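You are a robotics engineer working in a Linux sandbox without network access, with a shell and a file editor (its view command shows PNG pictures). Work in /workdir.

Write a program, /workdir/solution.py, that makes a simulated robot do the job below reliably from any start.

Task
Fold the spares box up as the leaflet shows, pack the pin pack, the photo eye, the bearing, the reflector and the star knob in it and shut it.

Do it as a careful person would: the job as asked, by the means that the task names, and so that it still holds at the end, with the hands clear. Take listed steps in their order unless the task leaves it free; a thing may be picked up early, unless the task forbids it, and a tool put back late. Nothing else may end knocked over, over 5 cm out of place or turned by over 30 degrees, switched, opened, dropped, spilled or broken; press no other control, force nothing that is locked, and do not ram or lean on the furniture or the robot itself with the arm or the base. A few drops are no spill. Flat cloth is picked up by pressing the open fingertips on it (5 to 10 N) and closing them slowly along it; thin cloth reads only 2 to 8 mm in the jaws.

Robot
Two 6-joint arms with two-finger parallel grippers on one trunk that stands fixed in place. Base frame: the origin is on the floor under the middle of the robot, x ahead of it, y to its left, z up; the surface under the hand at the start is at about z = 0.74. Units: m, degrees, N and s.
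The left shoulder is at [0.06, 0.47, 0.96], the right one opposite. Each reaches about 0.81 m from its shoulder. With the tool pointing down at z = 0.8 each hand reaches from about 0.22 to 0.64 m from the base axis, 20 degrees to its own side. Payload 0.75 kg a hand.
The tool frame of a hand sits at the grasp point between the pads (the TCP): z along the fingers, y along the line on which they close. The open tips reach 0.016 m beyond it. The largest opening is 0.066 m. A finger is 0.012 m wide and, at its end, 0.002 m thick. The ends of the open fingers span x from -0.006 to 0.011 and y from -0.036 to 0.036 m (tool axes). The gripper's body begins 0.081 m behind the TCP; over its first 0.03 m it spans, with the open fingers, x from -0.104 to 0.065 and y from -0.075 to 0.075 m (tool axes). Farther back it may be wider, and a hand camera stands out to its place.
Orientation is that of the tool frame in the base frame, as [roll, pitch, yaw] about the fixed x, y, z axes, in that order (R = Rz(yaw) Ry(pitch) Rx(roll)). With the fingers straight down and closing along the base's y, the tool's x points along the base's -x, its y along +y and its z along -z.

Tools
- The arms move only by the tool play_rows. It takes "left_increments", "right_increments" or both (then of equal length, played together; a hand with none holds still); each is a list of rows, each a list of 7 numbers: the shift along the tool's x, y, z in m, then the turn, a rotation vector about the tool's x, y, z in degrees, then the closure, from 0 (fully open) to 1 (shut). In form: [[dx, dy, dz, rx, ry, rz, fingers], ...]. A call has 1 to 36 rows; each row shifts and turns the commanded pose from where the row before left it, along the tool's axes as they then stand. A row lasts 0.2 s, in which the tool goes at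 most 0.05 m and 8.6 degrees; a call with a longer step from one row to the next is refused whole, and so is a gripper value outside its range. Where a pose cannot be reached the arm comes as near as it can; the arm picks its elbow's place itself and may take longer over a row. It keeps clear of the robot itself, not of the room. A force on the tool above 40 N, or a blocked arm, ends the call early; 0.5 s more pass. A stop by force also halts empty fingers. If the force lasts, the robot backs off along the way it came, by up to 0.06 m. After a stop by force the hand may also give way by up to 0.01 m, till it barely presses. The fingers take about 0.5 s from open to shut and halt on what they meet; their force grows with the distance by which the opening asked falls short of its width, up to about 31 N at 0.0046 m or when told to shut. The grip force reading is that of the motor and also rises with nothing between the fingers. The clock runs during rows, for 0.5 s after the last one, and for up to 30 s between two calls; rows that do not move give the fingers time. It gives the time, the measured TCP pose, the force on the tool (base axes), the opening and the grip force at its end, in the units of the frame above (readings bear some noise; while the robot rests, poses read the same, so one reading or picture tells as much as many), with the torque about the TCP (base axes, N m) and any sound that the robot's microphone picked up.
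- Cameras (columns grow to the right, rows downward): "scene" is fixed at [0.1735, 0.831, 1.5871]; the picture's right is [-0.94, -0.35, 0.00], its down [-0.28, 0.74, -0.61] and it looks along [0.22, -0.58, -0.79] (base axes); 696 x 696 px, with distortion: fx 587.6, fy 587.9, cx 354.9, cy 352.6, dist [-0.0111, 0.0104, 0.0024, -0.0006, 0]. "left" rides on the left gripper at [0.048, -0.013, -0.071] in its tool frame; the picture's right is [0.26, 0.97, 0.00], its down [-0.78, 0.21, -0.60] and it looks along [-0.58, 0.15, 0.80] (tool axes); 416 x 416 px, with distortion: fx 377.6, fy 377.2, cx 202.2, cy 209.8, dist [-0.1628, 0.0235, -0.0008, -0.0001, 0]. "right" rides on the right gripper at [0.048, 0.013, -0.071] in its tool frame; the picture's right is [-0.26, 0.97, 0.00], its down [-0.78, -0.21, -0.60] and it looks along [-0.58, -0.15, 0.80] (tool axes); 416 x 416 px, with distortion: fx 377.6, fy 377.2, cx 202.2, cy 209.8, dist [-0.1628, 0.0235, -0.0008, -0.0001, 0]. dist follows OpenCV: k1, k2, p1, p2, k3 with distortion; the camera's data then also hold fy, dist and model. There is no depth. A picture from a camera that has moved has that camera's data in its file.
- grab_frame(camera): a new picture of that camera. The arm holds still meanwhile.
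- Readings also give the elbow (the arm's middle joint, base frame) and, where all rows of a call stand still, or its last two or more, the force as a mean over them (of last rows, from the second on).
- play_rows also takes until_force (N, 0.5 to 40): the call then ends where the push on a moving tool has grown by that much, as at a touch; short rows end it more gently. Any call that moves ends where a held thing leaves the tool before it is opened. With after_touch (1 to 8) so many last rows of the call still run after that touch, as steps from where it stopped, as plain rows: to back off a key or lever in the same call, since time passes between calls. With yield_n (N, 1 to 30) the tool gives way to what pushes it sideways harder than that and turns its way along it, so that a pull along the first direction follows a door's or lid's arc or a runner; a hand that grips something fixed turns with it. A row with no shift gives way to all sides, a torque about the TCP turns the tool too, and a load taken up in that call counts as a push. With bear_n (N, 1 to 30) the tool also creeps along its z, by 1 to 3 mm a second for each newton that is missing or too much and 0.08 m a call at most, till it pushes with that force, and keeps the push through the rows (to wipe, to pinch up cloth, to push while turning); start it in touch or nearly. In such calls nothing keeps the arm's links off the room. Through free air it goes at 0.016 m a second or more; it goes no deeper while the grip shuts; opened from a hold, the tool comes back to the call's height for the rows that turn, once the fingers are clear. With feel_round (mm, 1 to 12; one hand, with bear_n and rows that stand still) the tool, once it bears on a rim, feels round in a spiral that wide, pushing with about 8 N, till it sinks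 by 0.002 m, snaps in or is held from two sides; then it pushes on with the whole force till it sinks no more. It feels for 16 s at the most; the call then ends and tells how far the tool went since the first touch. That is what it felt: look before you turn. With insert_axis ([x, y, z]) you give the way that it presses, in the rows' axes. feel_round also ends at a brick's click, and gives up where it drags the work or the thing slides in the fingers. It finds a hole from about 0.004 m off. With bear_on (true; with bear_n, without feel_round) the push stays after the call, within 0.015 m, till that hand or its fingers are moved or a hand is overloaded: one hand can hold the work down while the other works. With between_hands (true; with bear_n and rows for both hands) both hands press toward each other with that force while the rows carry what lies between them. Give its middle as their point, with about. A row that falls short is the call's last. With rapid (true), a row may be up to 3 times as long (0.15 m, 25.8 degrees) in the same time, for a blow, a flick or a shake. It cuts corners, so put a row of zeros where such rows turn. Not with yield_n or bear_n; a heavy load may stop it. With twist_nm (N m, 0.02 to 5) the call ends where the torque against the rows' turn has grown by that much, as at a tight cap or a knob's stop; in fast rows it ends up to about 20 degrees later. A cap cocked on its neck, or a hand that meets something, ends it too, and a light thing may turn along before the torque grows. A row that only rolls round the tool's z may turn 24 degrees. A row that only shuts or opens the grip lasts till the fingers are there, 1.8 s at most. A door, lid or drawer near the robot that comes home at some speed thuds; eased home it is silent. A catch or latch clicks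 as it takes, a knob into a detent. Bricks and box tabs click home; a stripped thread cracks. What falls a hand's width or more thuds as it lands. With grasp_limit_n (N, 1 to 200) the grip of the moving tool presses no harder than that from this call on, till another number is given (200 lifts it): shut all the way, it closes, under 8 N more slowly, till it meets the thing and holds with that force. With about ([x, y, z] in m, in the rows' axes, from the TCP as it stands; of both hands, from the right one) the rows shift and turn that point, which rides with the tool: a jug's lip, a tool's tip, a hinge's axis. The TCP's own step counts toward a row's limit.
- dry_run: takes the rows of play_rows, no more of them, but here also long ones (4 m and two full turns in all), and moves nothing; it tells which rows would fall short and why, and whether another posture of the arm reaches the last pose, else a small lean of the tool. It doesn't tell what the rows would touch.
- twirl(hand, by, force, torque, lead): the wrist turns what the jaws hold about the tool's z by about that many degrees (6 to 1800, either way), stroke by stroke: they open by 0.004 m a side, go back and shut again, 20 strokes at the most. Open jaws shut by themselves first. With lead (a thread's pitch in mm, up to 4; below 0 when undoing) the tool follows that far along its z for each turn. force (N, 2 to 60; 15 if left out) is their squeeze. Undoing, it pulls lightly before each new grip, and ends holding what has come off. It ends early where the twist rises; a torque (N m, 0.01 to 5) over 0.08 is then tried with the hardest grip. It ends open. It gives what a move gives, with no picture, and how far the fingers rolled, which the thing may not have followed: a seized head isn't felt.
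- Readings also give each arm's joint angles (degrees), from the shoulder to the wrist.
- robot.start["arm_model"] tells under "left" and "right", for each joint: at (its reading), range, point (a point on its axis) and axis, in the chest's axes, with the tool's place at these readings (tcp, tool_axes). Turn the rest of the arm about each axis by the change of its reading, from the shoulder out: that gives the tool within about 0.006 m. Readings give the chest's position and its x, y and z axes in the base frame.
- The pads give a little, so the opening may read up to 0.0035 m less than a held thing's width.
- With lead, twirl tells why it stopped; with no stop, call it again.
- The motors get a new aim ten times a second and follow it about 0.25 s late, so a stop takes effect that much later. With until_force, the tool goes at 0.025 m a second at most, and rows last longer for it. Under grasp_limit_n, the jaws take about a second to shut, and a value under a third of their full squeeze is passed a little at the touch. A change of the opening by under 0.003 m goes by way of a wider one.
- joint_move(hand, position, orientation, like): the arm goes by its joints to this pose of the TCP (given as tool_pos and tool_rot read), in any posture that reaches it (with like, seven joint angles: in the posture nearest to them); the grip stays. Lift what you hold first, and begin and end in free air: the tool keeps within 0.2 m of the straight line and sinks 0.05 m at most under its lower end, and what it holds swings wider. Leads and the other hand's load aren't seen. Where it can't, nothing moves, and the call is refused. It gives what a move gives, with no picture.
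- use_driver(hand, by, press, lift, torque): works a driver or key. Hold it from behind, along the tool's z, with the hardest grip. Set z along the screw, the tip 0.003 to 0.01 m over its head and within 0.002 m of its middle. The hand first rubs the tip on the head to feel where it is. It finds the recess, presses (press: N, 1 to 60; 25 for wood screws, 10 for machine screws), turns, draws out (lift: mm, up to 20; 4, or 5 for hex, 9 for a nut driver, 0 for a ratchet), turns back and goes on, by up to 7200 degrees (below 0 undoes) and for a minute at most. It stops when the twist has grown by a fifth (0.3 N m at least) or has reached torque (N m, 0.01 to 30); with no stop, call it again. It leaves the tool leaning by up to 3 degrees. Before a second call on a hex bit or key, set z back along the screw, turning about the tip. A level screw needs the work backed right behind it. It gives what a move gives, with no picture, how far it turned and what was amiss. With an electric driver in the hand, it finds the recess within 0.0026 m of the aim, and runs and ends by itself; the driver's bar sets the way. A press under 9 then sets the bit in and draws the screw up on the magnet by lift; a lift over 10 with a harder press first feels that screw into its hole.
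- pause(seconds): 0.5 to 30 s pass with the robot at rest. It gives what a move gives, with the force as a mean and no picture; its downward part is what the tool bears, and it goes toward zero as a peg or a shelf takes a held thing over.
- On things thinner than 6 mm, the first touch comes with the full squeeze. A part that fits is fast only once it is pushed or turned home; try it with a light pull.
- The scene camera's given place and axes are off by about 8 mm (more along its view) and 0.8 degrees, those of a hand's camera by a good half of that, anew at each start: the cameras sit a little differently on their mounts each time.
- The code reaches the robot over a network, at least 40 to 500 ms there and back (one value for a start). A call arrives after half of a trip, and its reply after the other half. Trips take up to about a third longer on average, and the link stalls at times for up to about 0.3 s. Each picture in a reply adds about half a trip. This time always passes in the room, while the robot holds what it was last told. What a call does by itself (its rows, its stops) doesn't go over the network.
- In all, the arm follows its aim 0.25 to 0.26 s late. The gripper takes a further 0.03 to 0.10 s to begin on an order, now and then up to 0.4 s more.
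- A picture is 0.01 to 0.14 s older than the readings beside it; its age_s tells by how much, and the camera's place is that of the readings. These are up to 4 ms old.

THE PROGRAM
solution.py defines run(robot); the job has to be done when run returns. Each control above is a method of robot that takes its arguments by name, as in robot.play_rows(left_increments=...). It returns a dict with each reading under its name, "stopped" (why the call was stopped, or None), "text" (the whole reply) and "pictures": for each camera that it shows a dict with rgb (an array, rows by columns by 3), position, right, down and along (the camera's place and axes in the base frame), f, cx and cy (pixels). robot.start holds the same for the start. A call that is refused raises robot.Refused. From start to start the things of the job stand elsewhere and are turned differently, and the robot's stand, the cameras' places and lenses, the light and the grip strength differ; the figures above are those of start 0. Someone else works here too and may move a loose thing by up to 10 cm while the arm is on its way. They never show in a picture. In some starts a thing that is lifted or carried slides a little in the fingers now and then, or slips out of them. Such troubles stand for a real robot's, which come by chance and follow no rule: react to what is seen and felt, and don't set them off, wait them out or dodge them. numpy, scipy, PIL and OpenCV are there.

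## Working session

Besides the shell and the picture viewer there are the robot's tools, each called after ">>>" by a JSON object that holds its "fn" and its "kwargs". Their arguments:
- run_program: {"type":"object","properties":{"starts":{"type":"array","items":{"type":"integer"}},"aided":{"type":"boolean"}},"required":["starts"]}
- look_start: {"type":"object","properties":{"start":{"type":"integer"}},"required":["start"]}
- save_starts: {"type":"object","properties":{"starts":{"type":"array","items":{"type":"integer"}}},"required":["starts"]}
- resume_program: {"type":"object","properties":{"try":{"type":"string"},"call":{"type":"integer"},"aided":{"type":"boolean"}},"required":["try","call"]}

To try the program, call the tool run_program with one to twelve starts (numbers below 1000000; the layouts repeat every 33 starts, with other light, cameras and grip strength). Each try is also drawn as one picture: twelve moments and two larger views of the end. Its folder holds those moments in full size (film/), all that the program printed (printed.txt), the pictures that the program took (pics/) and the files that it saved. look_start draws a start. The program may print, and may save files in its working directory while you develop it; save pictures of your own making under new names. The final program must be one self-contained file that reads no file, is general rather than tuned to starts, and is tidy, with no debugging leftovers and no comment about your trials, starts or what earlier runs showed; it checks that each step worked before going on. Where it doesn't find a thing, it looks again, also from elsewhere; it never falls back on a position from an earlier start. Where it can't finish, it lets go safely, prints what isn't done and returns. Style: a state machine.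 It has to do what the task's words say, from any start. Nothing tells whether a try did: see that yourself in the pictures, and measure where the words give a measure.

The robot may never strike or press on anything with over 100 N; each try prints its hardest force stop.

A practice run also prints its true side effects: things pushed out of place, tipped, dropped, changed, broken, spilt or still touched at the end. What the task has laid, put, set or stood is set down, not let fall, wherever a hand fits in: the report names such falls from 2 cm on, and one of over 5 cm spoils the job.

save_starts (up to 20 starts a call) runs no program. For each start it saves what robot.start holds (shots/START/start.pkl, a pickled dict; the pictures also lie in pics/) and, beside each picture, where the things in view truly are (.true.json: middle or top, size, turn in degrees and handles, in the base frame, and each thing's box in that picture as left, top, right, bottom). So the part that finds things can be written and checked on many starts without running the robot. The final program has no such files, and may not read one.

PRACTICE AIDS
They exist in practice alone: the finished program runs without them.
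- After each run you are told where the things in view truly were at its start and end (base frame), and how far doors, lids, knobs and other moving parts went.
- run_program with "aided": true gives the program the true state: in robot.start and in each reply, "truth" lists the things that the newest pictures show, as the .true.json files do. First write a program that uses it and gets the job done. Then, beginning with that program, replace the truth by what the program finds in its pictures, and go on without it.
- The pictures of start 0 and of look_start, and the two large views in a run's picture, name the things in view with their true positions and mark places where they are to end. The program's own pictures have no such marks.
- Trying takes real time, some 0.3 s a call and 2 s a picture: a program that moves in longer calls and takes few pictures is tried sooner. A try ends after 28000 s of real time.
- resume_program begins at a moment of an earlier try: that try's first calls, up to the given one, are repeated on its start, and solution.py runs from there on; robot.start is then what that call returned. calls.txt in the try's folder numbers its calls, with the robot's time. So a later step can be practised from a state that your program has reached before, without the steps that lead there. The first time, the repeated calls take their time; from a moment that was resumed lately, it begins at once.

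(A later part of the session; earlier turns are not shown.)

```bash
        if not 0.7 < self.arm[hand].opening < 6:
            raise Trouble('the side of the box is not in the fingers')
        path = [pinch(b, *hold) for b in [self.box] + boxes]
        self.move(**{hand: [to(p + 4 * Z, R) for p, R in path] + [to(*path[-1])]}, stride=16, turn=4.5)
        self.belief.expect_box(goal.p, goal.yaw)
        p, R = path[-1]
        self.move(**{hand: [to(gap=30), to(), to(), to(p - 55 * R[:, 2])]}, stride=15, free=True)
        self.look(hand, 'scene', shift=8)

    def drag(self, p):
        """Slides the flat blank under a fingertip."""
        cloud, plans = self.obstacles(box=False), []
        start = self.box.at(0, 55, CARD)
        end = start + p - self.box.p
        for hand, lean in product(HANDS, (0, 15, 30)):
            outwards = bearing(start - SHOULDER[hand])
            R = tool(outwards, lean, outwards)
            plans.append((self.ease(hand, [(start, R), (start + 50 * Z, R), (end, R)], cloud, 0) - lean / 10, hand, lean, R))
        _, hand, _, R = max(plans, key=lambda plan: plan[0])
        self.rest(OTHER[hand])
        self.travel(hand, start + 50 * Z, R, 0)
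        self.move(**{hand: [to(start), to(push=-8 * Z), to(end), to(), to(push=0)]}, stride=8)
        self.belief.expect_box(self.box.p + (self.arm[hand].pose[0] - start))
        self.move(**{hand: [to(end + 70 * Z)]}, free=True)
        self.look(hand, 'scene', shift=12)

    def hold(self, hand, y, lean, force):
        """Presses the base down with the shut fingers of one hand, which leans away to its own side."""
        if self.arm[hand].push.any():
            return
        R = tool(0, lean, 90 * MIRROR[hand])
        self.rest(OTHER[hand])
        self.travel(hand, self.box.at(0, y, 62), self.box.R @ R, 0)
        self.look(hand, 'scene', shift=4)
        self.move(**{hand: [to(self.box.at(0, y, CARD + 5), self.box.R @ R)]}, stride=12, free=True)
        self.move(**{hand: [to(self.box.at(0, y, CARD)), to(push=-force * Z)]}, stride=4)

    def let_go(self, hand):
        arm = self.arm[hand]
        if arm.push.any():
            self.move(**{hand: [to(push=0), to(arm.p + 75 * Z)]}, stride=15, free=True)
E
cat > lib/k_folder.py <<'E'


# ---------------------------------------------------------------- the folds

PIN_FORCE = 20.0


def profile(box, tip, lean, gap, finger=1, push=None, pitch=0):
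    """A waypoint in the box's middle plane: the rear (1) or front (-1) fingertip at (y, z), the tips leaning to the rear."""
    middle = np.array(tip) - finger * gap / 2 * vec(cos(lean), sin(lean))
    return to(box.at(0, *middle), box.R @ tool(0, lean, 90) @ rot(pitch * Y), gap, None if push is None else box.R @ vec(0, *push))


def on_outside(name, distance, off=0, **fold):
    """(y, z) in the box's axes of a point on the outer face of the lid or its flap, at a distance from their crease."""
    return Box(np.zeros(3), np.eye(3), fold).on(name, 0, PANELS[name][1][1] + distance, -CARD / 2 - off)[1:]


class Folder(Handler):
    """The strokes that fold the box."""

    # ---- flaps that lie on the table

    def plan_crease(self, hand, name, box):
        """The best way to work a crease on a box standing so, with its margin."""
        cloud, plans = self.obstacles(box=False), []
        for along, pitch in product((0, -30, 30) if 'side' in name else (0,), (0, 10, -10, 20, -20)):
            crease = Crease(box, hand, name, along, pitch)
            inside = crease.stance(42)
            poses = [crease.inner(-inside, z, -2, WIDEST) for z in (3, 75)] + [crease.inner(-35, 3, roll, 50) for roll in (14, 28, 42)]
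            support = self.table.margin(crease.point(WIDEST - inside, 0)) - 3
            plans.append((min(support, self.ease(hand, poses, cloud)) - abs(pitch) / 20 - abs(along) / 60, crease))
        return max(plans, key=lambda plan: plan[0])

    def work(self, crease, peak=135):
        """Works a crease once more, and looks how far it then stays folded."""
        hand, arm = crease.hand, self.arm[crease.hand]
        p, R = crease.inner(-crease.stance(42), 75, 0, WIDEST)[:2]
        if np.linalg.norm(arm.p - p) > 40 or np.linalg.norm(rotvec(arm.R.T @ R)) > 20:
            self.rest(OTHER[hand])
            self.travel(hand, p, R, WIDEST)
            self.look(hand, shift=4)
            crease.follow(self.box)
        flatten = peak >= 135 and crease.fold > (58 if 'side' in crease.name else 48)
        inside, roll = crease.stance(crease.length + 4 if flatten else 42), 0 if flatten else -1.7 if crease.fold < 5 else -1
        self.move(**{hand: [crease.inner(-inside, crease.length * sin(min(crease.fold, 90)) + 12, roll, WIDEST)]}, free=True)
        self.look(hand)
        crease.follow(self.box)
        self.move(**{hand: [crease.inner(-inside, 6, roll, WIDEST)]})
        self.move(**{hand: [crease.inner(-inside, CARD, roll, WIDEST), to(push=-PIN_FORCE * Z)]}, stride=4)
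        pinned, fold = self.inner_finger(crease), crease.fold
        try:
            if flatten:
                self.doubt(crease.name, 95, 82, 108, fold)
                self.flatten(crease, inside)
            else:
                self.doubt(crease.name, *((10, 0, 24) if fold < 5 else (42, 28, 56, fold, 70) if fold < 31 else
                                          (0.53 * peak, 0.42 * peak, 0.64 * peak, fold)))
                self.stroke(crease, inside, self.ground_outer_finger(crease, inside, roll), peak)
        except Stopped:
            pass
        self.belief.expect_box(self.box.p + 0.7 * (self.inner_finger(crease) - pinned) * heading(crease.heading))
        self.unpin(crease)
        self.look(hand, 'scene', shift=9)

    def inner_finger(self, crease):
        arm = self.arm[crease.hand]
        p, R = arm.pose
        return (p - crease.origin) @ heading(crease.heading) - arm.opening / 2 * abs(R[:, 1] @ heading(crease.heading))

    def ground_outer_finger(self, crease, inside, roll):
        """Rolls the pinned hand till its torque tells that the outer fingertip just clears the table."""
        def tipping():
            return self.arm[crease.hand].torque @ heading(crease.heading + 90)
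        while crease.fold < 3 and tipping() > 0.1 and roll > -6:
            roll -= 0.7
            self.move(**{crease.hand: [crease.inner(-inside, CARD, roll, WIDEST)]})
        while tipping() < 0.4 and roll < 2:
            roll += 0.4
            self.move(**{crease.hand: [crease.inner(-inside, CARD, roll, WIDEST)]})
        return roll

    def stroke(self, crease, inside, roll, peak):
        """The outer finger takes the flap by its edge and lifts it as the hand rolls about the inner finger."""
        hand, fold = crease.hand, crease.fold
        fresh = fold < 5
        end = roll + (42 if crease.name == 'inner' else 27) * crease.length / 63 if fresh else 42
        rolls, width, grip = np.linspace(roll, end, 9)[1:], crease.contact(inside, fold, roll)[0], 16.5 if fresh else 11
        if fold < 31:
            gap = crease.contact(inside, crease.rolling(inside, fold, roll, rolls)[-1], end)[0] - 10
            self.move(**{hand: [crease.inner(-inside, CARD, roll, width, gap), to(), to()]}, grip=grip)
            inside += np.clip(self.arm[hand].opening + 1.5 - width, -3, 3)
            path = [crease.inner(-inside, CARD, r, crease.contact(inside, f, r)[0] - 1.5, gap, crease.force(min(3, (r + 3) / 4), PIN_FORCE))
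                    for f, r in zip(crease.rolling(inside, fold, roll, rolls), rolls)]
        else:
            widths = [crease.contact(inside, np.interp(r, [roll, end], [fold + 10, peak]), r)[0] for r in rolls]
            path = [crease.inner(-inside, CARD, roll, width - 2, width - 6), to(), to()]
            path += [crease.inner(-inside, CARD, r, w, w - 2, crease.force(3, PIN_FORCE)) for w, r in zip(widths, rolls)]
        self.move(**{hand: path}, turn=1.5 if fresh else 2.7, grip=grip)
        if fresh:
            self.wait(3)

    def flatten(self, crease, inside):
        """Bends a flap that already stands right over towards its parent, and keeps it so for a moment."""
        def way(fold, roll, push):
            return crease.inner(-inside, CARD, roll, min(WIDEST, crease.contact(inside, fold, roll)[0]), None, push)
        start = min(crease.fold, 95)
        path = [way(f, np.interp(f, [start, 115, 150, 172], [0, 40, 40, 15]),
                    crease.force(np.interp(f, [start, 100, 135, 160], [0, 4, 4, 0]), PIN_FORCE)) for f in np.linspace(start, 172, 15)]
        self.move(**{crease.hand: path}, turn=3, grip=25)
        self.wait(6 if 'side' in crease.name else 1)
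        self.move(**{crease.hand: [way(f, r, -PIN_FORCE * Z) for f, r in ((140, 28), (110, 20), (85, 5))]})

    def unpin(self, crease):
        """Rolls the hand upright about the inner finger as the jaws open, and lifts it."""
        arm = self.arm[crease.hand]
        u, width = self.inner_finger(crease), arm.opening
        roll = np.degrees(np.arcsin(arm.R[:, 2] @ heading(crease.heading)))
        push = -min(0.8 * PIN_FORCE, np.linalg.norm(arm.push)) * Z
        self.move(**{crease.hand: [crease.inner(u, CARD, roll, width, arm.gap, push)]})
        arm.gap = width
        path = [crease.inner(u, CARD, roll * (1 - t), width + (WIDEST - width) * t)
                for t in np.linspace(0, 1, max(3, int((WIDEST - width) / 6)))[1:]]
        self.move(**{crease.hand: path + [to(), to(push=0), crease.inner(u, 75, 0, WIDEST)]}, turn=8, free=True)

    # ---- ears and walls

    def sweep(self, hand, name, seconds):
        """Sweeps an ear round with the shut fingers, then opens them astride the side and squeezes ear and side together."""
        sign, end = 1 if name.endswith('+') else -1, 1 if name.startswith('back') else -1
        radius, level = 37, 24

        def axes():
            return self.box.R @ tool(-90 * end, 25, -90 * end)

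        def way(fold, outer=95, off=0):
            x, y = 89.5 - radius * sin(fold) + (10 + off) * cos(fold), 76 + radius * cos(fold) + (10 + off) * sin(fold)
            outer = max(outer, x)
            return to(self.box.at(sign * (x + outer) / 2, end * y, level), axes(), outer - x)
        start = min(self.box.fold[name], 85)
        self.travel(hand, way(start, off=7)[0] + 42 * Z, axes(), way(start, off=7)[2])
        self.look(hand, shift=2)
        self.move(**{hand: [to(way(start, off=7)[0] + 35 * Z, axes()), way(start, off=7)]}, stride=10, free=True)
        self.doubt(name, 97, 82, 112, 65, 45, start)
        pinch = self.box.at(sign * 85.5, end * (78 - radius), level)
        self.move(**{hand: [way(f, np.interp(f, [110, 150], [95, 91])) for f in np.linspace(start, 150, 16)]
                     + [to(pinch, gap=0), to(), to()]}, stride=8, grip=200)
        self.wait(seconds)
        self.move(**{hand: [to(gap=22), to(), to(), to(pinch + 48 * Z), to(*peering(self.box.at(sign * 60, end * 76, 40), axes()), WIDEST)]},
                  stride=15, free=True)
        self.look(hand, 'scene')

    def roll(self):
        """The right hand scoops the front wall up, rolls the inner wall over and in, and presses its tabs home."""
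        arm = self.arm['right']

        def scoop():
            return [profile(self.box, (-79 - r * cos(a), CARD / 2 + r * sin(a)), lean, 0) for r, a, lean in (
                (104, 1, 36), (90, 1, 36), (85, 7, 36), (80, 14, 38), (77, 25, 40), (77, 37, 40), (77, 50, 37), (77, 63, 32), (77, 76, 26), (77, 88, 20))]

        def astride(y, z, lean, outer, push=(0, 0)):
            return profile(self.box, (y, z), lean, (y - outer) / cos(lean), push=push)
        self.travel('right', scoop()[0][0] + 42 * Z, scoop()[0][1], 0)
        self.look('right', shift=2)
        self.move(right=[to(scoop()[0][0] + 10 * Z), scoop()[0]], stride=8, free=True)
        self.doubt('front', 89, 60, 45, 30, 15, 0)
        self.doubt('top', 80, 60, 45, 30, 15, 0)
        self.doubt('inner', 99, 70, 55, 40, 25, 10)
        self.move(right=scoop()[1:], stride=8, turn=4, grip=200)
        for stage in ([(-90, 60, 20, -90), (-78, 58, 20, -78, (5, 0)), (-67, 55, 20, -88, (6, -7)), (-64, 48, 15, -88, (2, -12))],
                      [(-61, 42, 10, -88, (0, -11))], [(-54, 34, 5, -88, (0, -7)), (-47, 25, 0, -87, (0, -5))],
                      [(-47, 14, 0, -85, (0, -2)), (-50, 7, 0, -83)]):
            self.move(right=[astride(*way) for way in stage], stride=4, turn=4)
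        self.move(right=[astride(-57, 6, 0, -82), astride(-62, 6, 0, -81), to(gap=0), to(), to()], stride=4)
        clicks = self.clicks
        for force in (6, 12, 18):
            self.move(right=[to(self.box.at(0, -74, 6), push=force * Z), to(), to()])
            if arm.opening < 10:
                break
        for force in (10, 20, 27):
            if self.clicks < clicks + 2:
                self.move(right=[to(push=-force * Z), to(), to()])
        self.move(right=[to(push=0), to(gap=40), to(), to(), to(self.box.at(0, -74, 85), gap=WIDEST)], stride=15, free=True)
        self.look('right', 'scene')
        return self.clicks > clicks

    def lift_lid(self):
        """The left hand pinches the flap and lifts the lid by it, so that a finger can get under the lid afterwards."""
        def way(angle, out=22):
            box, flap = self.box, max(self.box.fold['flap'], 42)
            return to(box.but({'back': 0.65 * angle, 'lid': 0.35 * angle, 'flap': flap}).on('flap', 0, 272.5 + out),
                      box.R @ tool(0, 90 - angle - flap, -90))
        self.travel('left', *way(0, 72)[:2], 34)
        self.look('left')
        self.move(left=[way(0, 60), way(0)], stride=10, free=True)
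        self.move(left=[to(gap=0), to(), to()], grip=200)
        if not 0.7 < self.arm['left'].opening < 6:
            raise Trouble('the flap is not in the fingers')
        path = [way(a) for a in (*np.linspace(0, 55, 10), 44, 33, 22)] + [to(gap=34), to(), to(), way(22, 75)]
        self.doubt('back', 13, 25, 0, 37)
        self.doubt('lid', 0, 12)
        self.move(left=path, stride=15, free=True)
        self.look('left', 'scene')

    def push_up(self):
        """The left hand slides under the lid and pushes the back wall upright for a moment."""
        box, start = self.box, max(20, self.box.fold['back'] + self.box.fold['lid'] - 10)
        path = [profile(box, on_outside('lid', np.interp(t, [30, 90], [120, 50]), np.interp(t, [20, 65], [22, 0]),
                                        back=0.85 * t, lid=0.15 * t), -50, 0) for t in np.linspace(start, 107, 12)]
        self.travel('left', box.at(0, 315, 50), path[0][1], 0)
        self.move(left=[to(box.at(0, 305, 10)), to(box.at(0, 255, 12))], stride=12, free=True)
        self.doubt('back', 43, 55, 30, 67, 15)
        self.doubt('lid', 2, 14, 28)
        self.move(left=path, stride=15)
        self.wait(5)
        self.move(left=path[:1:-1] + [to(path[2][0] + box.R @ vec(0, 110, 10))], free=True)
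        self.rest('left')
        self.look('scene', 'right')

    def lean_lid(self):
        """With the right hand as a stop before the box, the left one leans the lid over and stays astride its crease."""
        box = self.box

        def way(t):
            back = min(0.85 * t, 90)
            tip = on_outside('lid', np.interp(t, [40, 95], [120, 57]), np.interp(t, [20, 65], [22, 0]), back=back, lid=t - back)
            return profile(self.box, tip, -np.interp(t, [105, 140], [50, 42]), np.interp(t, [80, 110], [0, 64]), -1,
                           np.interp(t, [60, 105], [0, 6]) * vec(-sin(t), cos(t)))
        self.rest('left')
        self.travel('right', box.at(0, -100, 80), box.R @ tool(0, 40, 90), 0)
        self.look('right', 'scene', shift=4)
        self.move(right=[profile(self.box, (y, 36), 40, 0) for y in (-95, -82)], stride=10, free=True)
        self.travel('left', way(35)[0] + box.R @ vec(0, 85, 0), way(35)[1], 0)
        self.doubt('back', 90, 75, 60, 45)
        self.doubt('lid', 52, 38, 66, 20, 5)
        self.move(left=[way(t) for t in np.linspace(35, 142, 16)], stride=15)
        self.insist('left', 1.5, 12, 2)

    def tuck(self):
        """The right hand takes lid and flap between its fingers, bends the flap under and leads it in behind the front wall."""
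        def astride(front, rear, push=None):
            span = np.subtract(rear, front)
            return profile(self.box, front, bearing(span), np.linalg.norm(span), -1, push, -15)

        def way(lid, flap, push=None, off=0):
            front = on_outside('flap', 27, off, back=90, lid=lid, flap=flap)
            return astride(front, on_outside('lid', np.clip(50 - front[0], 112, 136), off, back=90, lid=lid), push)

        def low(y, z, lid, push=None):
            return astride((y, z), on_outside('lid', 112, back=90, lid=lid), push)
        over = way(56, self.box.fold['flap'])
        self.move(right=[to(self.box.at(0, -125, 45)), to(self.box.at(0, -125, 175), over[1], 50), to(over[0] + 55 * Z)], free=True)
        self.look('right', 'scene', enough=0.35)
        flap = self.box.fold['flap']
        self.doubt('lid', 93, 60, 45, 75, 30)
        self.doubt('flap', 86, 65, 50)
        self.doubt('back', 88, 55, 70, 42)
        self.move(right=[way(56, flap, off=10)] + [way(lid, flap, (0, -2)) for lid in (56, 62, 68)], stride=8)
        self.insist('right', 1.5, 6, 1)
        self.move(left=[to(push=-1.5 * self.box.R[:, 1]), to()])
        self.move(right=[way(68, flap + t * (112 - flap), (4 * t, -3)) for t in np.linspace(0, 1, 8)], stride=5)
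        self.insist('right', 2, 9, 1)
        self.move(right=[way(73, 108), low(-64.5, 55, 77.5), low(-67, 55, 80)], stride=4)
        self.move(right=[low(-78, 56, 84, (0, -4)), to(), to()], stride=4)
        self.move(right=[low(-90, 52, 91, (0, -8)), to(), to()], stride=4)
        self.wait(10)
        self.move(right=[to(push=0), to(self.arm['right'].p + 70 * Z)], stride=10, free=True)
        self.move(left=[to(push=0), to(self.arm['left'].p + self.box.R @ vec(0, 50, 50))], stride=10, free=True)
E
cat > lib/l_job.py <<'E'


# ---------------------------------------------------------------- the job, as a state machine

MOST_TROUBLES = 24


class Job(Folder):
    """Each state looks at what is still to do, does one step of it, checks that step and names the next state."""

    # What each state is for, and how often it may come up.
    STATES = {
        'survey': ('finding the box and the parts', 4),
        'calibrate': ('matching the hands to the cameras', 6),
        'make_room': ('moving the parts out of the way', 20),
        'fold_sides': ('folding up the sides', 30),
        'fold_front_ears': ('folding in the front ears', 16),
        'roll_front': ('rolling the front wall in', 6),
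        'crease_lid': ('creasing the wings and the flap', 32),
        'fold_back_ears': ('folding in the back ears', 12),
        'raise_back': ('raising the back wall', 10),
        'pack': ('packing the parts', 28),
        'shut': ('shutting the lid', 6),
    }

    def __init__(self, robot):
        super().__init__(robot)
        self.state, self.visits, self.troubles, self.shaken = 'survey', Counter(), 0, False
        self.calibrated, self.origin = set(), None

    def run(self):
        while self.state:
            self.visits[self.state] += not self.shaken
            if self.visits[self.state] > self.STATES[self.state][1] or self.troubles > MOST_TROUBLES:
                return self.give_up()
            self.step()
        print('The box is folded, packed and shut.')

    def step(self):
        try:
            if self.shaken:
                self.recover()
            else:
                self.state = getattr(self, self.state)()
        except (Trouble, self.robot.Refused) as trouble:
            print(f'Trouble while {self.STATES[self.state][0]}: {trouble}')
            self.troubles, self.shaken = self.troubles + 1, True

    def clear_hands(self):
        """Puts back what is held, lets go of the box and goes to rest."""
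        for hand in ('right', 'left'):
            arm = self.arm[hand]
            if arm.load and arm.opening > arm.load.width - 6:
                p, R = self.origin
                self.travel(hand, p + (arm.load.level + 25) * Z, R)
                self.set_down(hand, p, R)
            arm.load = None
            self.withdraw(hand)
        self.rest('right', 'left')

    def recover(self):
        self.clear_hands()
        if self.box_found:
            self.take_stock()
        self.shaken = False

    def give_up(self):
        states = list(self.STATES)
        print('Not done: ' + ', '.join(self.STATES[state][0] for state in states[states.index(self.state):]) + '.')
        for _ in range(3):
            try:
                return self.clear_hands()
            except (Trouble, self.robot.Refused) as trouble:
                print(f'Trouble while letting go: {trouble}')

    def take_stock(self):
        """With the arms at rest: finds the box, the table's edges and the parts anew."""
        view, before = self.picture('scene'), self.box
        self.find_box(view)
        self.table = Table(view)
        for part in self.parts:
            if part.packed:
                part.p, part.yaw = self.box.at(*before.local(part.p)), part.yaw + self.box.yaw - before.yaw
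        self.find_parts(view)

    # ---- where the box is worked on

    def stand(self, y=15):
        """The box squared up before the robot, where both arms reach it and its flaps lie on the table."""
        return Box(vec(max(self.table.near + 150, 388), y, 0), np.eye(3), self.box.fold)

    def sweep_of(self, *boxes):
        """The outline of the table that the box covers on its way through these places."""
        return hull_of(np.concatenate([np.r_[box_cloud(box), [box.at(0, -195 if box.fold['front'] < 60 else -100)]] for box in boxes]))

    def clear_way(self, *boxes):
        """Moves one part that lies in the box's way, if any does; tells whether one did."""
        self.hunt_parts()
        keep_out = self.sweep_of(self.box, *boxes)
        in_the_way = [part for part in self.parts if not part.packed and outside(keep_out, part.points()).min() < 14]
        if in_the_way:
            self.shift(max(in_the_way, key=lambda part: (bool(self.grips(part, (15, 33))), -part.p[1])), keep_out)
        return bool(in_the_way)

    def bring(self, goal):
        for hand in HANDS:
            self.let_go(hand)
        if self.clear_way(goal, self.stand()):
            return
        if max(self.box.fold['side-'], self.box.fold['side+']) > 60:
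            self.carry(goal)
        else:
            self.drag(goal.p)

    def in_place(self):
        """Tells whether the box is at its stand; if not, takes a step to bring it there."""
        x, y, _ = self.box.p - self.stand().p
        if -34 < x < 20 and abs(y) < 25 and abs(self.box.yaw) < 6:
            return True
        self.bring(self.stand())
        return False

    # ---- the states

    def survey(self):
        self.rest(*HANDS)
        self.take_stock()
        return 'calibrate'

    def calibrate(self):
        """Each hand camera sees the blank from three postures, which tells how far that arm's readings are off."""
        hand = next(hand for hand in HANDS if hand not in self.calibrated)
        self.rest(OTHER[hand])
        target = min((self.box.at(0, y) for y in (-70, 200)), key=lambda p: p[1] if hand == 'right' else 0)
        options, used = self.viewpoints(hand, target, (230, 300, 380, 460, 540)), []
        for _ in range(min(5, len(options))):
            choice = max(options, key=lambda o: -o[0] / 4 + (min(np.linalg.norm(o[2] - wrist) for wrist in used) if used
                                                            else -abs(o[2][0]) - abs(o[2][2])))
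            options = [option for option in options if option is not choice]
            self.travel(hand, *choice[1], WIDEST)
            if self.sight_box(hand):
                used.append(choice[2])
            if len(used) == 3:
                break
        else:
            raise Trouble(f'the {hand} camera does not see the box well')
        self.calibrated.add(hand)
        if len(self.calibrated) < len(HANDS):
            return 'calibrate'
        self.rest(hand)
        self.take_stock()
        return 'make_room'

    def make_room(self):
        return 'make_room' if self.clear_way(self.stand(200), self.stand()) else 'fold_sides'

    def fold_sides(self):
        """The nearer side comes first, as working the farther one draws the blank towards the table's edge."""
        sides = sorted((name for name in ('side-', 'side+') if self.box.fold[name] < 84), key=lambda name: self.box.on(name, *PANELS[name][1])[0])
        if not sides:
            return 'fold_front_ears'
        for name in sorted(sides, key=lambda name: self.box.fold[name] < 5):
            margin, crease = self.plan_crease('left', name, self.box)
            if margin > (2 if crease.fold < 5 else 0):
                self.work(crease)
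                return 'fold_sides'
        turning = max(self.box.fold['side-'], self.box.fold['side+']) > 60
        places = [Box(self.stand(y).p, np.eye(3) if turning else self.box.R, self.box.fold) for y in (15, 80, 140, 200, 260)]
        self.bring(max(places, key=lambda box: min(8, max(self.plan_crease('left', name, box)[0] for name in sides))))
        return 'fold_sides'

    def fold_front_ears(self):
        """The inner wall is first lifted a little, so that a finger can get under it later."""
        if not self.in_place():
            return 'fold_front_ears'
        crease = self.plan_crease('right', 'inner', self.box)[1]
        ears = [name for name in ('front ear-', 'front ear+') if self.box.fold[name] < 84]
        if crease.fold < 7:
            self.let_go('left')
            self.work(crease)
        elif ears:
            self.hold('left', 25, 35, 25)
            self.sweep('right', ears[0], 3)
        else:
            return 'roll_front'
        return 'fold_front_ears'

    def roll_front(self):
        if self.in_place():
            self.hold('left', 25, 35, 25)
            clicked = self.roll()
            if clicked and self.box.fold['front'] > 82:
                self.let_go('left')
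                return 'crease_lid'
        return 'roll_front'

    def crease_lid(self):
        """The wings are bent well past square to clear the sides; the flap stays springy, as its spring holds the lid shut."""
        names = [name for name, least in (('wing-', 93), ('wing+', 93), ('flap', 38)) if self.box.fold[name] < least]
        if not names:
            return 'fold_back_ears'
        margin, crease = self.plan_crease('left', names[0], self.box)
        if margin > 0:
            self.work(crease, 105 if names[0] == 'flap' else 135)
        else:
            self.bring(self.stand())
        return 'crease_lid'

    def fold_back_ears(self):
        ears = [name for name in ('back ear-', 'back ear+') if self.box.fold[name] < 88]
        if not ears:
            return 'raise_back'
        if self.in_place():
            self.hold('right', -8, 30, 18)
            self.sweep('left', ears[0], 4)
        return 'fold_back_ears'

    def raise_back(self):
        fold = self.box.fold
        if fold['back'] > 32:
            self.let_go('right')
            return 'pack'
        if self.in_place():
            self.hold('right', -8, 30, 18)
            if fold['back'] + 0.77 * fold['lid'] < 8:
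                self.lift_lid()
            else:
                self.push_up()
        return 'raise_back'

    def astray(self, part):
        """Tells whether a part is still to be packed, or lies so far off its berth that it is in the way."""
        if not part.packed:
            return True
        x, y, _ = self.box.local(part.points()).T
        return bool(np.abs(x).max() > 73 or y.min() < -64 or y.max() > 68 or abs(self.box.local(part.p)[0] - part.berth[0]) > 8)

    def pack(self):
        self.hunt_parts()
        part = next(filter(self.astray, self.parts), None)
        if part is None:
            return 'shut'
        if self.in_place():
            plan = self.packing_plan(part)
            if plan:
                self.stow(part, *plan)
            else:
                self.shift(part, self.sweep_of(self.box))
        return 'pack'

    def shut(self):
        if self.box.fold['lid'] < 86 and self.in_place():
            self.lean_lid()
            self.tuck()
            self.rest('left')
        self.wait(8)
        self.look('right', 'scene', shift=6, enough=0.4)
        if self.box.fold['lid'] + self.box.fold['back'] < 175:
            return 'shut'
        self.rest(*HANDS)
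        return None


def run(robot):
    Job(robot).run()
E
cat > lib/x_dev.py <<'E'


import pickle, time, traceback
np.set_printoptions(precision=1,suppress=True,linewidth=200)
TN={'left side':'side-','right side':'side+','left front ear':'front ear-','right front ear':'front ear+','left back ear':'back ear-','right back ear':'back ear+','front wall':'front','wall top':'top','inner wall':'inner','back wall':'back','lid':'lid','left lid wing':'wing-','right lid wing':'wing+','lid flap':'flap'}
PARTN=('pin pack','photo eye','bearing','reflector','star knob')
KINDS=('Belief','Arm','Table','Part','Job')
def freeze(o,memo):
    if type(o).__name__ in KINDS:
        if id(o) not in memo:
            memo[id(o)]=d={'__kind':type(o).__name__}
            d.update({k:freeze(v,memo) for k,v in o.__dict__.items() if k not in('robot','readings')})
        return memo[id(o)]
    if type(o) is dict: return {k:freeze(v,memo) for k,v in o.items()}
    if type(o) in(list,tuple): return type(o)(freeze(v,memo) for v in o)
    return o
def thaw(o,memo):
    if type(o) is dict and '__kind' in o:
        if id(o) not in memo:
            C=globals()[o['__kind']]; memo[id(o)]=x=C.__new__(C)
            x.__dict__.update({k:thaw(v,memo) for k,v in o.items() if k!='__kind'})
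        return memo[id(o)]
    if type(o) is dict: return {k:thaw(v,memo) for k,v in o.items()}
    if type(o) in(list,tuple): return type(o)(thaw(v,memo) for v in o)
    return o
def slim(r): return {k:v for k,v in r.items() if k not in('pictures','truth','arm_model')}
LOG=open('log.txt','w')
def say(*a,loud=False):
    print(*a,file=LOG,flush=True)
    if loud: _print(*a)
_print=print
class Spy:
    def __init__(s,robot): s.r=robot; s.start=robot.start; s.Refused=robot.Refused; s.log=[]; s.parts={}; s.last=robot.start; s.fold=dict.fromkeys(CREASES,0.0); s.box=None; s.n=0; s.note(robot.start); s.job=None; s.seen={}
    def note(s,r):
        for t in r.get('truth',[]):
            if t['name'] in PARTN: s.parts[t['name']]=t
            if t['name']=='spares box': s.box=t
            elif t['name'][11:] in TN: s.fold[TN[t['name'][11:]]]=t['now']; getattr(s,'seen',{})[TN[t['name'][11:]]]=s.n
    def __getattr__(s,name):
        if name=='seen': raise AttributeError
        def call(**kw):
            r=getattr(s.r,name)(**kw); s.n+=1
            if name=='grab_frame':
                s.note(r); c=kw['camera']; pic=dict(r['pictures'][c]); pic['png']=cv2.imencode('.png',pic.pop('rgb'))[1].tobytes()
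                s.log.append(dict(tag=s.job.state,cam=c,pic=pic,n=s.n,last=slim(s.last),truth={t['name']:t for t in r.get('truth',[])},fold=dict(s.fold),belief=freeze(s.job.belief.copy(),{}),unsure=dict(s.job.unsure)))
            else:
                s.last=r
                for l in r['text'].split('\n'):
                    if l and not l.startswith(('time:','left_','right_','chest','stops so')) and 'joints allow' not in l: say(f'   MSG#{s.n}',l[:130])
            return r
        return call
def truth_line(g):
    s=g.robot; b=g.box
    if not s.box: return ''
    d=from_metres(s.box['centre'])-b.p
    return f"err{d[:2]} {wrap(s.box['yaw']-b.yaw):.1f} "+' '.join(f'{k}={b.fold[k]:.0f}({a:.0f})' for k,a in s.fold.items() if abs(a-b.fold[k])>3.5 and s.seen.get(k,-9)>s.n-3)
def spy_on(C,name,after=None,before=None):
    f=getattr(C,name)
    def g(self,*a,**k):
        if before: before(self,*a,**k)
        r=f(self,*a,**k)
        if after: after(self,r,*a,**k)
        return r
    setattr(C,name,g)
def believed(g,belief,views):
    say(f"  #{g.robot.n} look {'+'.join(v.camera[0] for v in views)} {belief.matched.sum()}/{belief.missed.sum()} {truth_line(g)}",' '.join(f'->{k}={belief.box.fold[k]:.0f}' for k in g._u))
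spy_on(Bench,'believe',after=lambda g,r,b,v:believed(g,b,v),before=lambda g,b,v:setattr(g,'_u',list(g.unsure)))
def fitted(g,r,*a,**k):
    if r.agreement()<0.55: say(f'  #{g.robot.n} poor fit {r.matched.sum()}/{r.missed.sum()}')
spy_on(Bench,'best_fit',after=fitted)
for nm in ('shift','stow','take'): spy_on(Handler,nm,before=lambda g,*a,nm=nm:say(f' #{g.robot.n} {nm}',[getattr(x,'name',x if isinstance(x,str) else np.round(x)) for x in a if np.ndim(x)==0]))
for nm in ('carry','drag'): spy_on(Handler,nm,before=lambda g,a,nm=nm:say(f' #{g.robot.n} {nm} from',g.box.p[:2],round(g.box.yaw),'to',getattr(a,'p',a)[:2]))
spy_on(Folder,'work',before=lambda g,c,*a:say(f' #{g.robot.n} work {c.name} {c.fold:.0f} along{c.along} pitch{c.pitch} at',g.box.p[:2],round(g.box.yaw)))
for nm in ('sweep','roll','lift_lid','push_up','lean_lid','tuck'): spy_on(Folder,nm,before=lambda g,*a,nm=nm:say(f' #{g.robot.n} {nm}',*a))
spy_on(Rig,'insist',after=lambda g,r,h,*a:say('   insist',h,r,g.arm[h].push))
def spotted(p,r,view,reach):
    s=SPY[0]; t=s.parts.get(p.name)
    if view.camera!='scene' or not r or not t or np.linalg.norm((from_metres(t['centre'])-p.p)[:2])>12: say(f'   spot {p.name} {view.camera[0]} {r}',*([p.p[:2],'err',(from_metres(t['centre'])-p.p)[:2],round(wrap(t['yaw']-p.yaw,180)) if p.period else '',f"z{t['centre'][2]*1000-740:.0f} tilt{t['tilt']}"] if t and p.p is not None else []))
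spy_on(Part,'spot',after=spotted)
SPY=[]
def print(*a,**k):
    if k: return _print(*a,**k)
    say(f'#{SPY[0].n}',*a,loud=True)
def stepping(g):
    s=g.robot
    pickle.dump(dict(job=freeze(g,{}),readings=slim(g.readings),n=s.n,fold=s.fold,box=s.box,parts=s.parts),open(f'ck_{s.n}.pkl','wb'))
    tag='recover' if g.shaken else g.state
    if tag!=getattr(s,'tag_'): say(f"#{s.n} t={g.readings['time']:.0f} [{time.time()-T0:.0f}s cpu {time.process_time()-C0:.0f}] {tag}",loud=False); s.tag_=tag
    if STOP and g.state==STOP and not g.shaken: raise KeyboardInterrupt
spy_on(Job,'step',before=stepping)
def run(robot):
    global T0,C0
    T0=time.time(); C0=time.process_time(); spy=Spy(robot); spy.tag_=None; SPY[:]=[spy]
    if RESUME:
        import base64; st=pickle.loads(base64.b64decode(RESUME)); g=thaw(st['job'],{}); g.robot=spy; g.readings=st['readings']; spy.fold,spy.box,spy.n,spy.parts=st['fold'],st['box'],st['n'],st['parts']
        for old,new in zip(g.parts,spare_parts()): old.__dict__.update({k:v for k,v in new.__dict__.items() if k not in('p','yaw','packed')})
    else: g=Job(spy)
    spy.job=g
    try: main(g) if 'main' in globals() else g.run()
    except KeyboardInterrupt: pass
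    except Exception: say(traceback.format_exc()[-1500:],loud=True)
    finally:
        say(f"END #{spy.n} t={g.readings['time']:.0f} real {time.time()-T0:.0f}s cpu {time.process_time()-C0:.0f}s",g.state,dict(g.visits),loud=True)
        pickle.dump(spy.log,open('log.pkl','wb'))
E
cat > mk <<'E'
#!/bin/bash
# mk [-s STOPSTATE] [-r NNN_startS/ck_N] [-e dev/eX.py] | mk final
cd /workdir
if [ "$1" = final ]; then cat lib/[a-w]_*.py > solution.py; python -c "import ast;ast.parse(open('solution.py').read())"; exit; fi
S=None; R=; E=/dev/null
while getopts "s:r:e:" o; do case $o in s) S="'$OPTARG'";; r) R=$OPTARG;; e) E=$OPTARG;; esac; done
cat lib/[a-w]_*.py lib/x_dev.py $E > solution.py; echo "STOP=$S" >> solution.py
if [ -n "$R" ]; then echo "RESUME='$(base64 -w0 runs/$R.pkl)'" >> solution.py; else echo "RESUME=None" >> solution.py; fi
python -c "import ast;ast.parse(open('solution.py').read())"
E
cat > tmp/fake.py <<'E'
"""dry run of solution.py with an ideal robot and ideal perception. usage: fake.py START..."""
import pickle,sys,copy,numpy as np,json,os,time
from scipy.spatial.transform import Rotation as Ro
class Fake:
    class Refused(Exception): pass
    def __init__(s,n):
        s.start=pickle.load(open(f'/workdir/shots/{n}/start.pkl','rb')); s.r={k:v for k,v in s.start.items() if k not in('pictures','arm_model')}
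        s.truth={t['name']:t for t in json.load(open(f'/workdir/shots/{n}/pics/000_scene.true.json'))['things']}; s.rows=0; s.pics=0; s.min={'left':2,'right':2}; s.worst=99
        s.seat={}
        for h in('left','right'):
            R=s.R(h); P=s.start['pictures'][h]; s.seat[h]={k:R.T@(np.array(P[k])-(np.array(s.r[h+'_tool_pos']) if k=='position' else 0)) for k in('position','right','down','along')}
    def R(s,h): return Ro.from_euler('xyz',s.r[h+'_tool_rot'],degrees=True).as_matrix()
    def out(s): return dict(s.r,stopped=None,text='',pictures={})
    def play_rows(s,**kw):
        for h in('left','right'):
            for row in kw.get(h+'_increments',[]):
                assert np.all(np.isfinite(row))
                R=s.R(h); s.r[h+'_tool_pos']=list(np.array(s.r[h+'_tool_pos'])+R@row[:3]); s.r[h+'_tool_rot']=list(Ro.from_matrix(R@Ro.from_rotvec(row[3:6],degrees=True).as_matrix()).as_euler('xyz',degrees=True)); s.r[h+'_opening']=max(s.min[h]/1000,0.066*(1-row[6])); s.rows+=1; s.r['time']+=0.2
            if h+'_increments' in kw:
                a=G['SPY'][0].job.arm[h]; p,R=G['forward'](h,a.goal); s.r[h+'_tool_pos']=G['to_metres'](p-16*R[:,2]); s.r[h+'_tool_rot']=list(Ro.from_matrix(R).as_euler('xyz',degrees=True))
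        s.r['left_wrist_torque']=s.r['right_wrist_torque']=[0,0,0]
        return s.out()
    def pause(s,**kw): return s.out()
    def grab_frame(s,camera):
        P=dict(s.start['pictures'][camera]); s.pics+=1; P['rgb']=P['rgb'][:8,:8]
        if camera!='scene':
            R=s.R(camera)
            for k,v in s.seat[camera].items(): P[k]=list(R@v+(np.array(s.r[camera+'_tool_pos']) if k=='position' else 0))
        return dict(s.out(),pictures={camera:P})
if __name__=='__main__':
    os.makedirs('/tmp/f',exist_ok=True); os.chdir('/tmp/f'); G={}; exec(compile(open('/workdir/solution.py').read(),'solution.py','exec'),G)
    def fit(s,v,w=0): s.matched=np.full(15,100); s.missed=np.zeros(15,int); return s
    G['Belief'].fit=fit; G['Belief'].fit_fingertips=lambda s,v,o:True; G['Belief'].take_in=lambda *a:None; G['search_box']=lambda v,b,y:[b]; G['Part'].spot=lambda s,v,r:True
    J=G['Job']; fm=G['from_metres']
    def stock(g):
        if g.box_found: return
        t=f.truth['spares box']; g.belief.expect_box(fm(t['centre']),t['yaw']); g.box_found=True
        if n in (0,5,14):
            g.table.right={0:-310,5:-338,14:-216}[n]
            if n: T=g.table; T.front=np.array([(620 if n==5 else 720,y,0) for y in (range(-30,480,16) if n==5 else range(270,750,16))],float); T.leaflet=np.concatenate([T.front+(0.3*z,0,z) for z in range(0,330,25)])
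        for p in g.parts:
            t=f.truth.get(p.name,{'centre':[.33,-.2,0],'yaw':0}); p.p=fm(t['centre'])*(1,1,0); p.yaw=t['yaw']
    J.take_stock=stock
    take=J.take
    def take2(g,h,part,*a): f.min[h]=part.width; return take(g,h,part,*a)
    J.take=take2; sd=J.set_down
    def sd2(g,h,*a): sd(g,h,*a); f.min[h]=2; G['say']('   down',a[0])
    J.set_down=sd2; roll=J.roll; J.roll=lambda g:roll(g) or True
    G['MOST_TROUBLES']=2
    for n in map(int,sys.argv[1:]):
        f=Fake(n); G['LOG']=open(f'/tmp/f/log{n}.txt','w'); out=[]; G['_print']=lambda *a,**k:print(*a,**k) if k else out.append(' '.join(map(str,a)))
        G['run'](f); L=open(f'/tmp/f/log{n}.txt').read()
        print(n,'rows',f.rows,'pics',f.pics,'shifts',L.count(' shift '),'carry',L.count(' carry '),'drag',L.count(' drag '),' | '.join(o[:400] if 'END' not in o else o.split('{')[0] for o in out if 'folded, packed' not in o),flush=True)
E
./mk && python tmp/fake.py 31 && grep -v look /tmp/f/log31.txt | cut -c1-150
```

```text
31 rows 199 pics 6 shifts 0 carry 0 drag 0 ^^^^^^^
  File "solution.py", line 1849, in clear_way
    self.shift(max(in_the_way, key=lambda part: (bool(self.grips(part, (15, 33))), -part.p[1])), keep_out)
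    ~~~~~~~~~~^^^^^^^^^^^^^^^^^^^^^^^^^^^^^^^^^^^^^^^^^^^^^^^^^^^^^^^^^^^^^^^^^^^^^^^^^^^^^^^^^^^^^^^^^^^^
  File "solution.py", line 2072, in g
    if before: before(self,*a,**k)
               ~~~~~~^^^^^^^^^^^^^
  File "solution.py", li | END #17 t=40 real 1s cpu 1s make_room 
#0 t=0 [0s cpu 0] survey
#2 t=5 [0s cpu 0] calibrate
#17 t=40 [1s cpu 1] make_room
^^^^^^^
  File "solution.py", line 1849, in clear_way
    self.shift(max(in_the_way, key=lambda part: (bool(self.grips(part, (15, 33))), -part.p[1])), keep_out)
    ~~~~~~~~~~^^^^^^^^^^^^^^^^^^^^^^^^^^^^^^^^^^^^^^^^^^^^^^^^^^^^^^^^^^^^^^^^^^^^^^^^^^^^^^^^^^^^^^^^^^^^
  File "solution.py", line 2072, in g
    if before: before(self,*a,**k)
               ~~~~~~^^^^^^^^^^^^^
  File "solution.py", line 2083, in <lambda>
    for nm in ('shift','stow','take'): spy_on(Handler,nm,before=lambda g,*a,nm=nm:say(f' #{g.robot.n} {nm}',[getattr(x,'name',x if isinstance(x,str) e
                                                                                                                                                      
    return _wrapfunc(a, 'round', decimals=decimals, out=out)
    return _wrapit(obj, method, *args, **kwds)
    result = getattr(arr, method)(*args, **kwds)
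TypeError: loop of ufunc does not support argument 0 of type Part which has no callable rint method

END #17 t=40 real 1s cpu 1s make_room {'survey': 1, 'calibrate': 2, 'make_room': 1}
```

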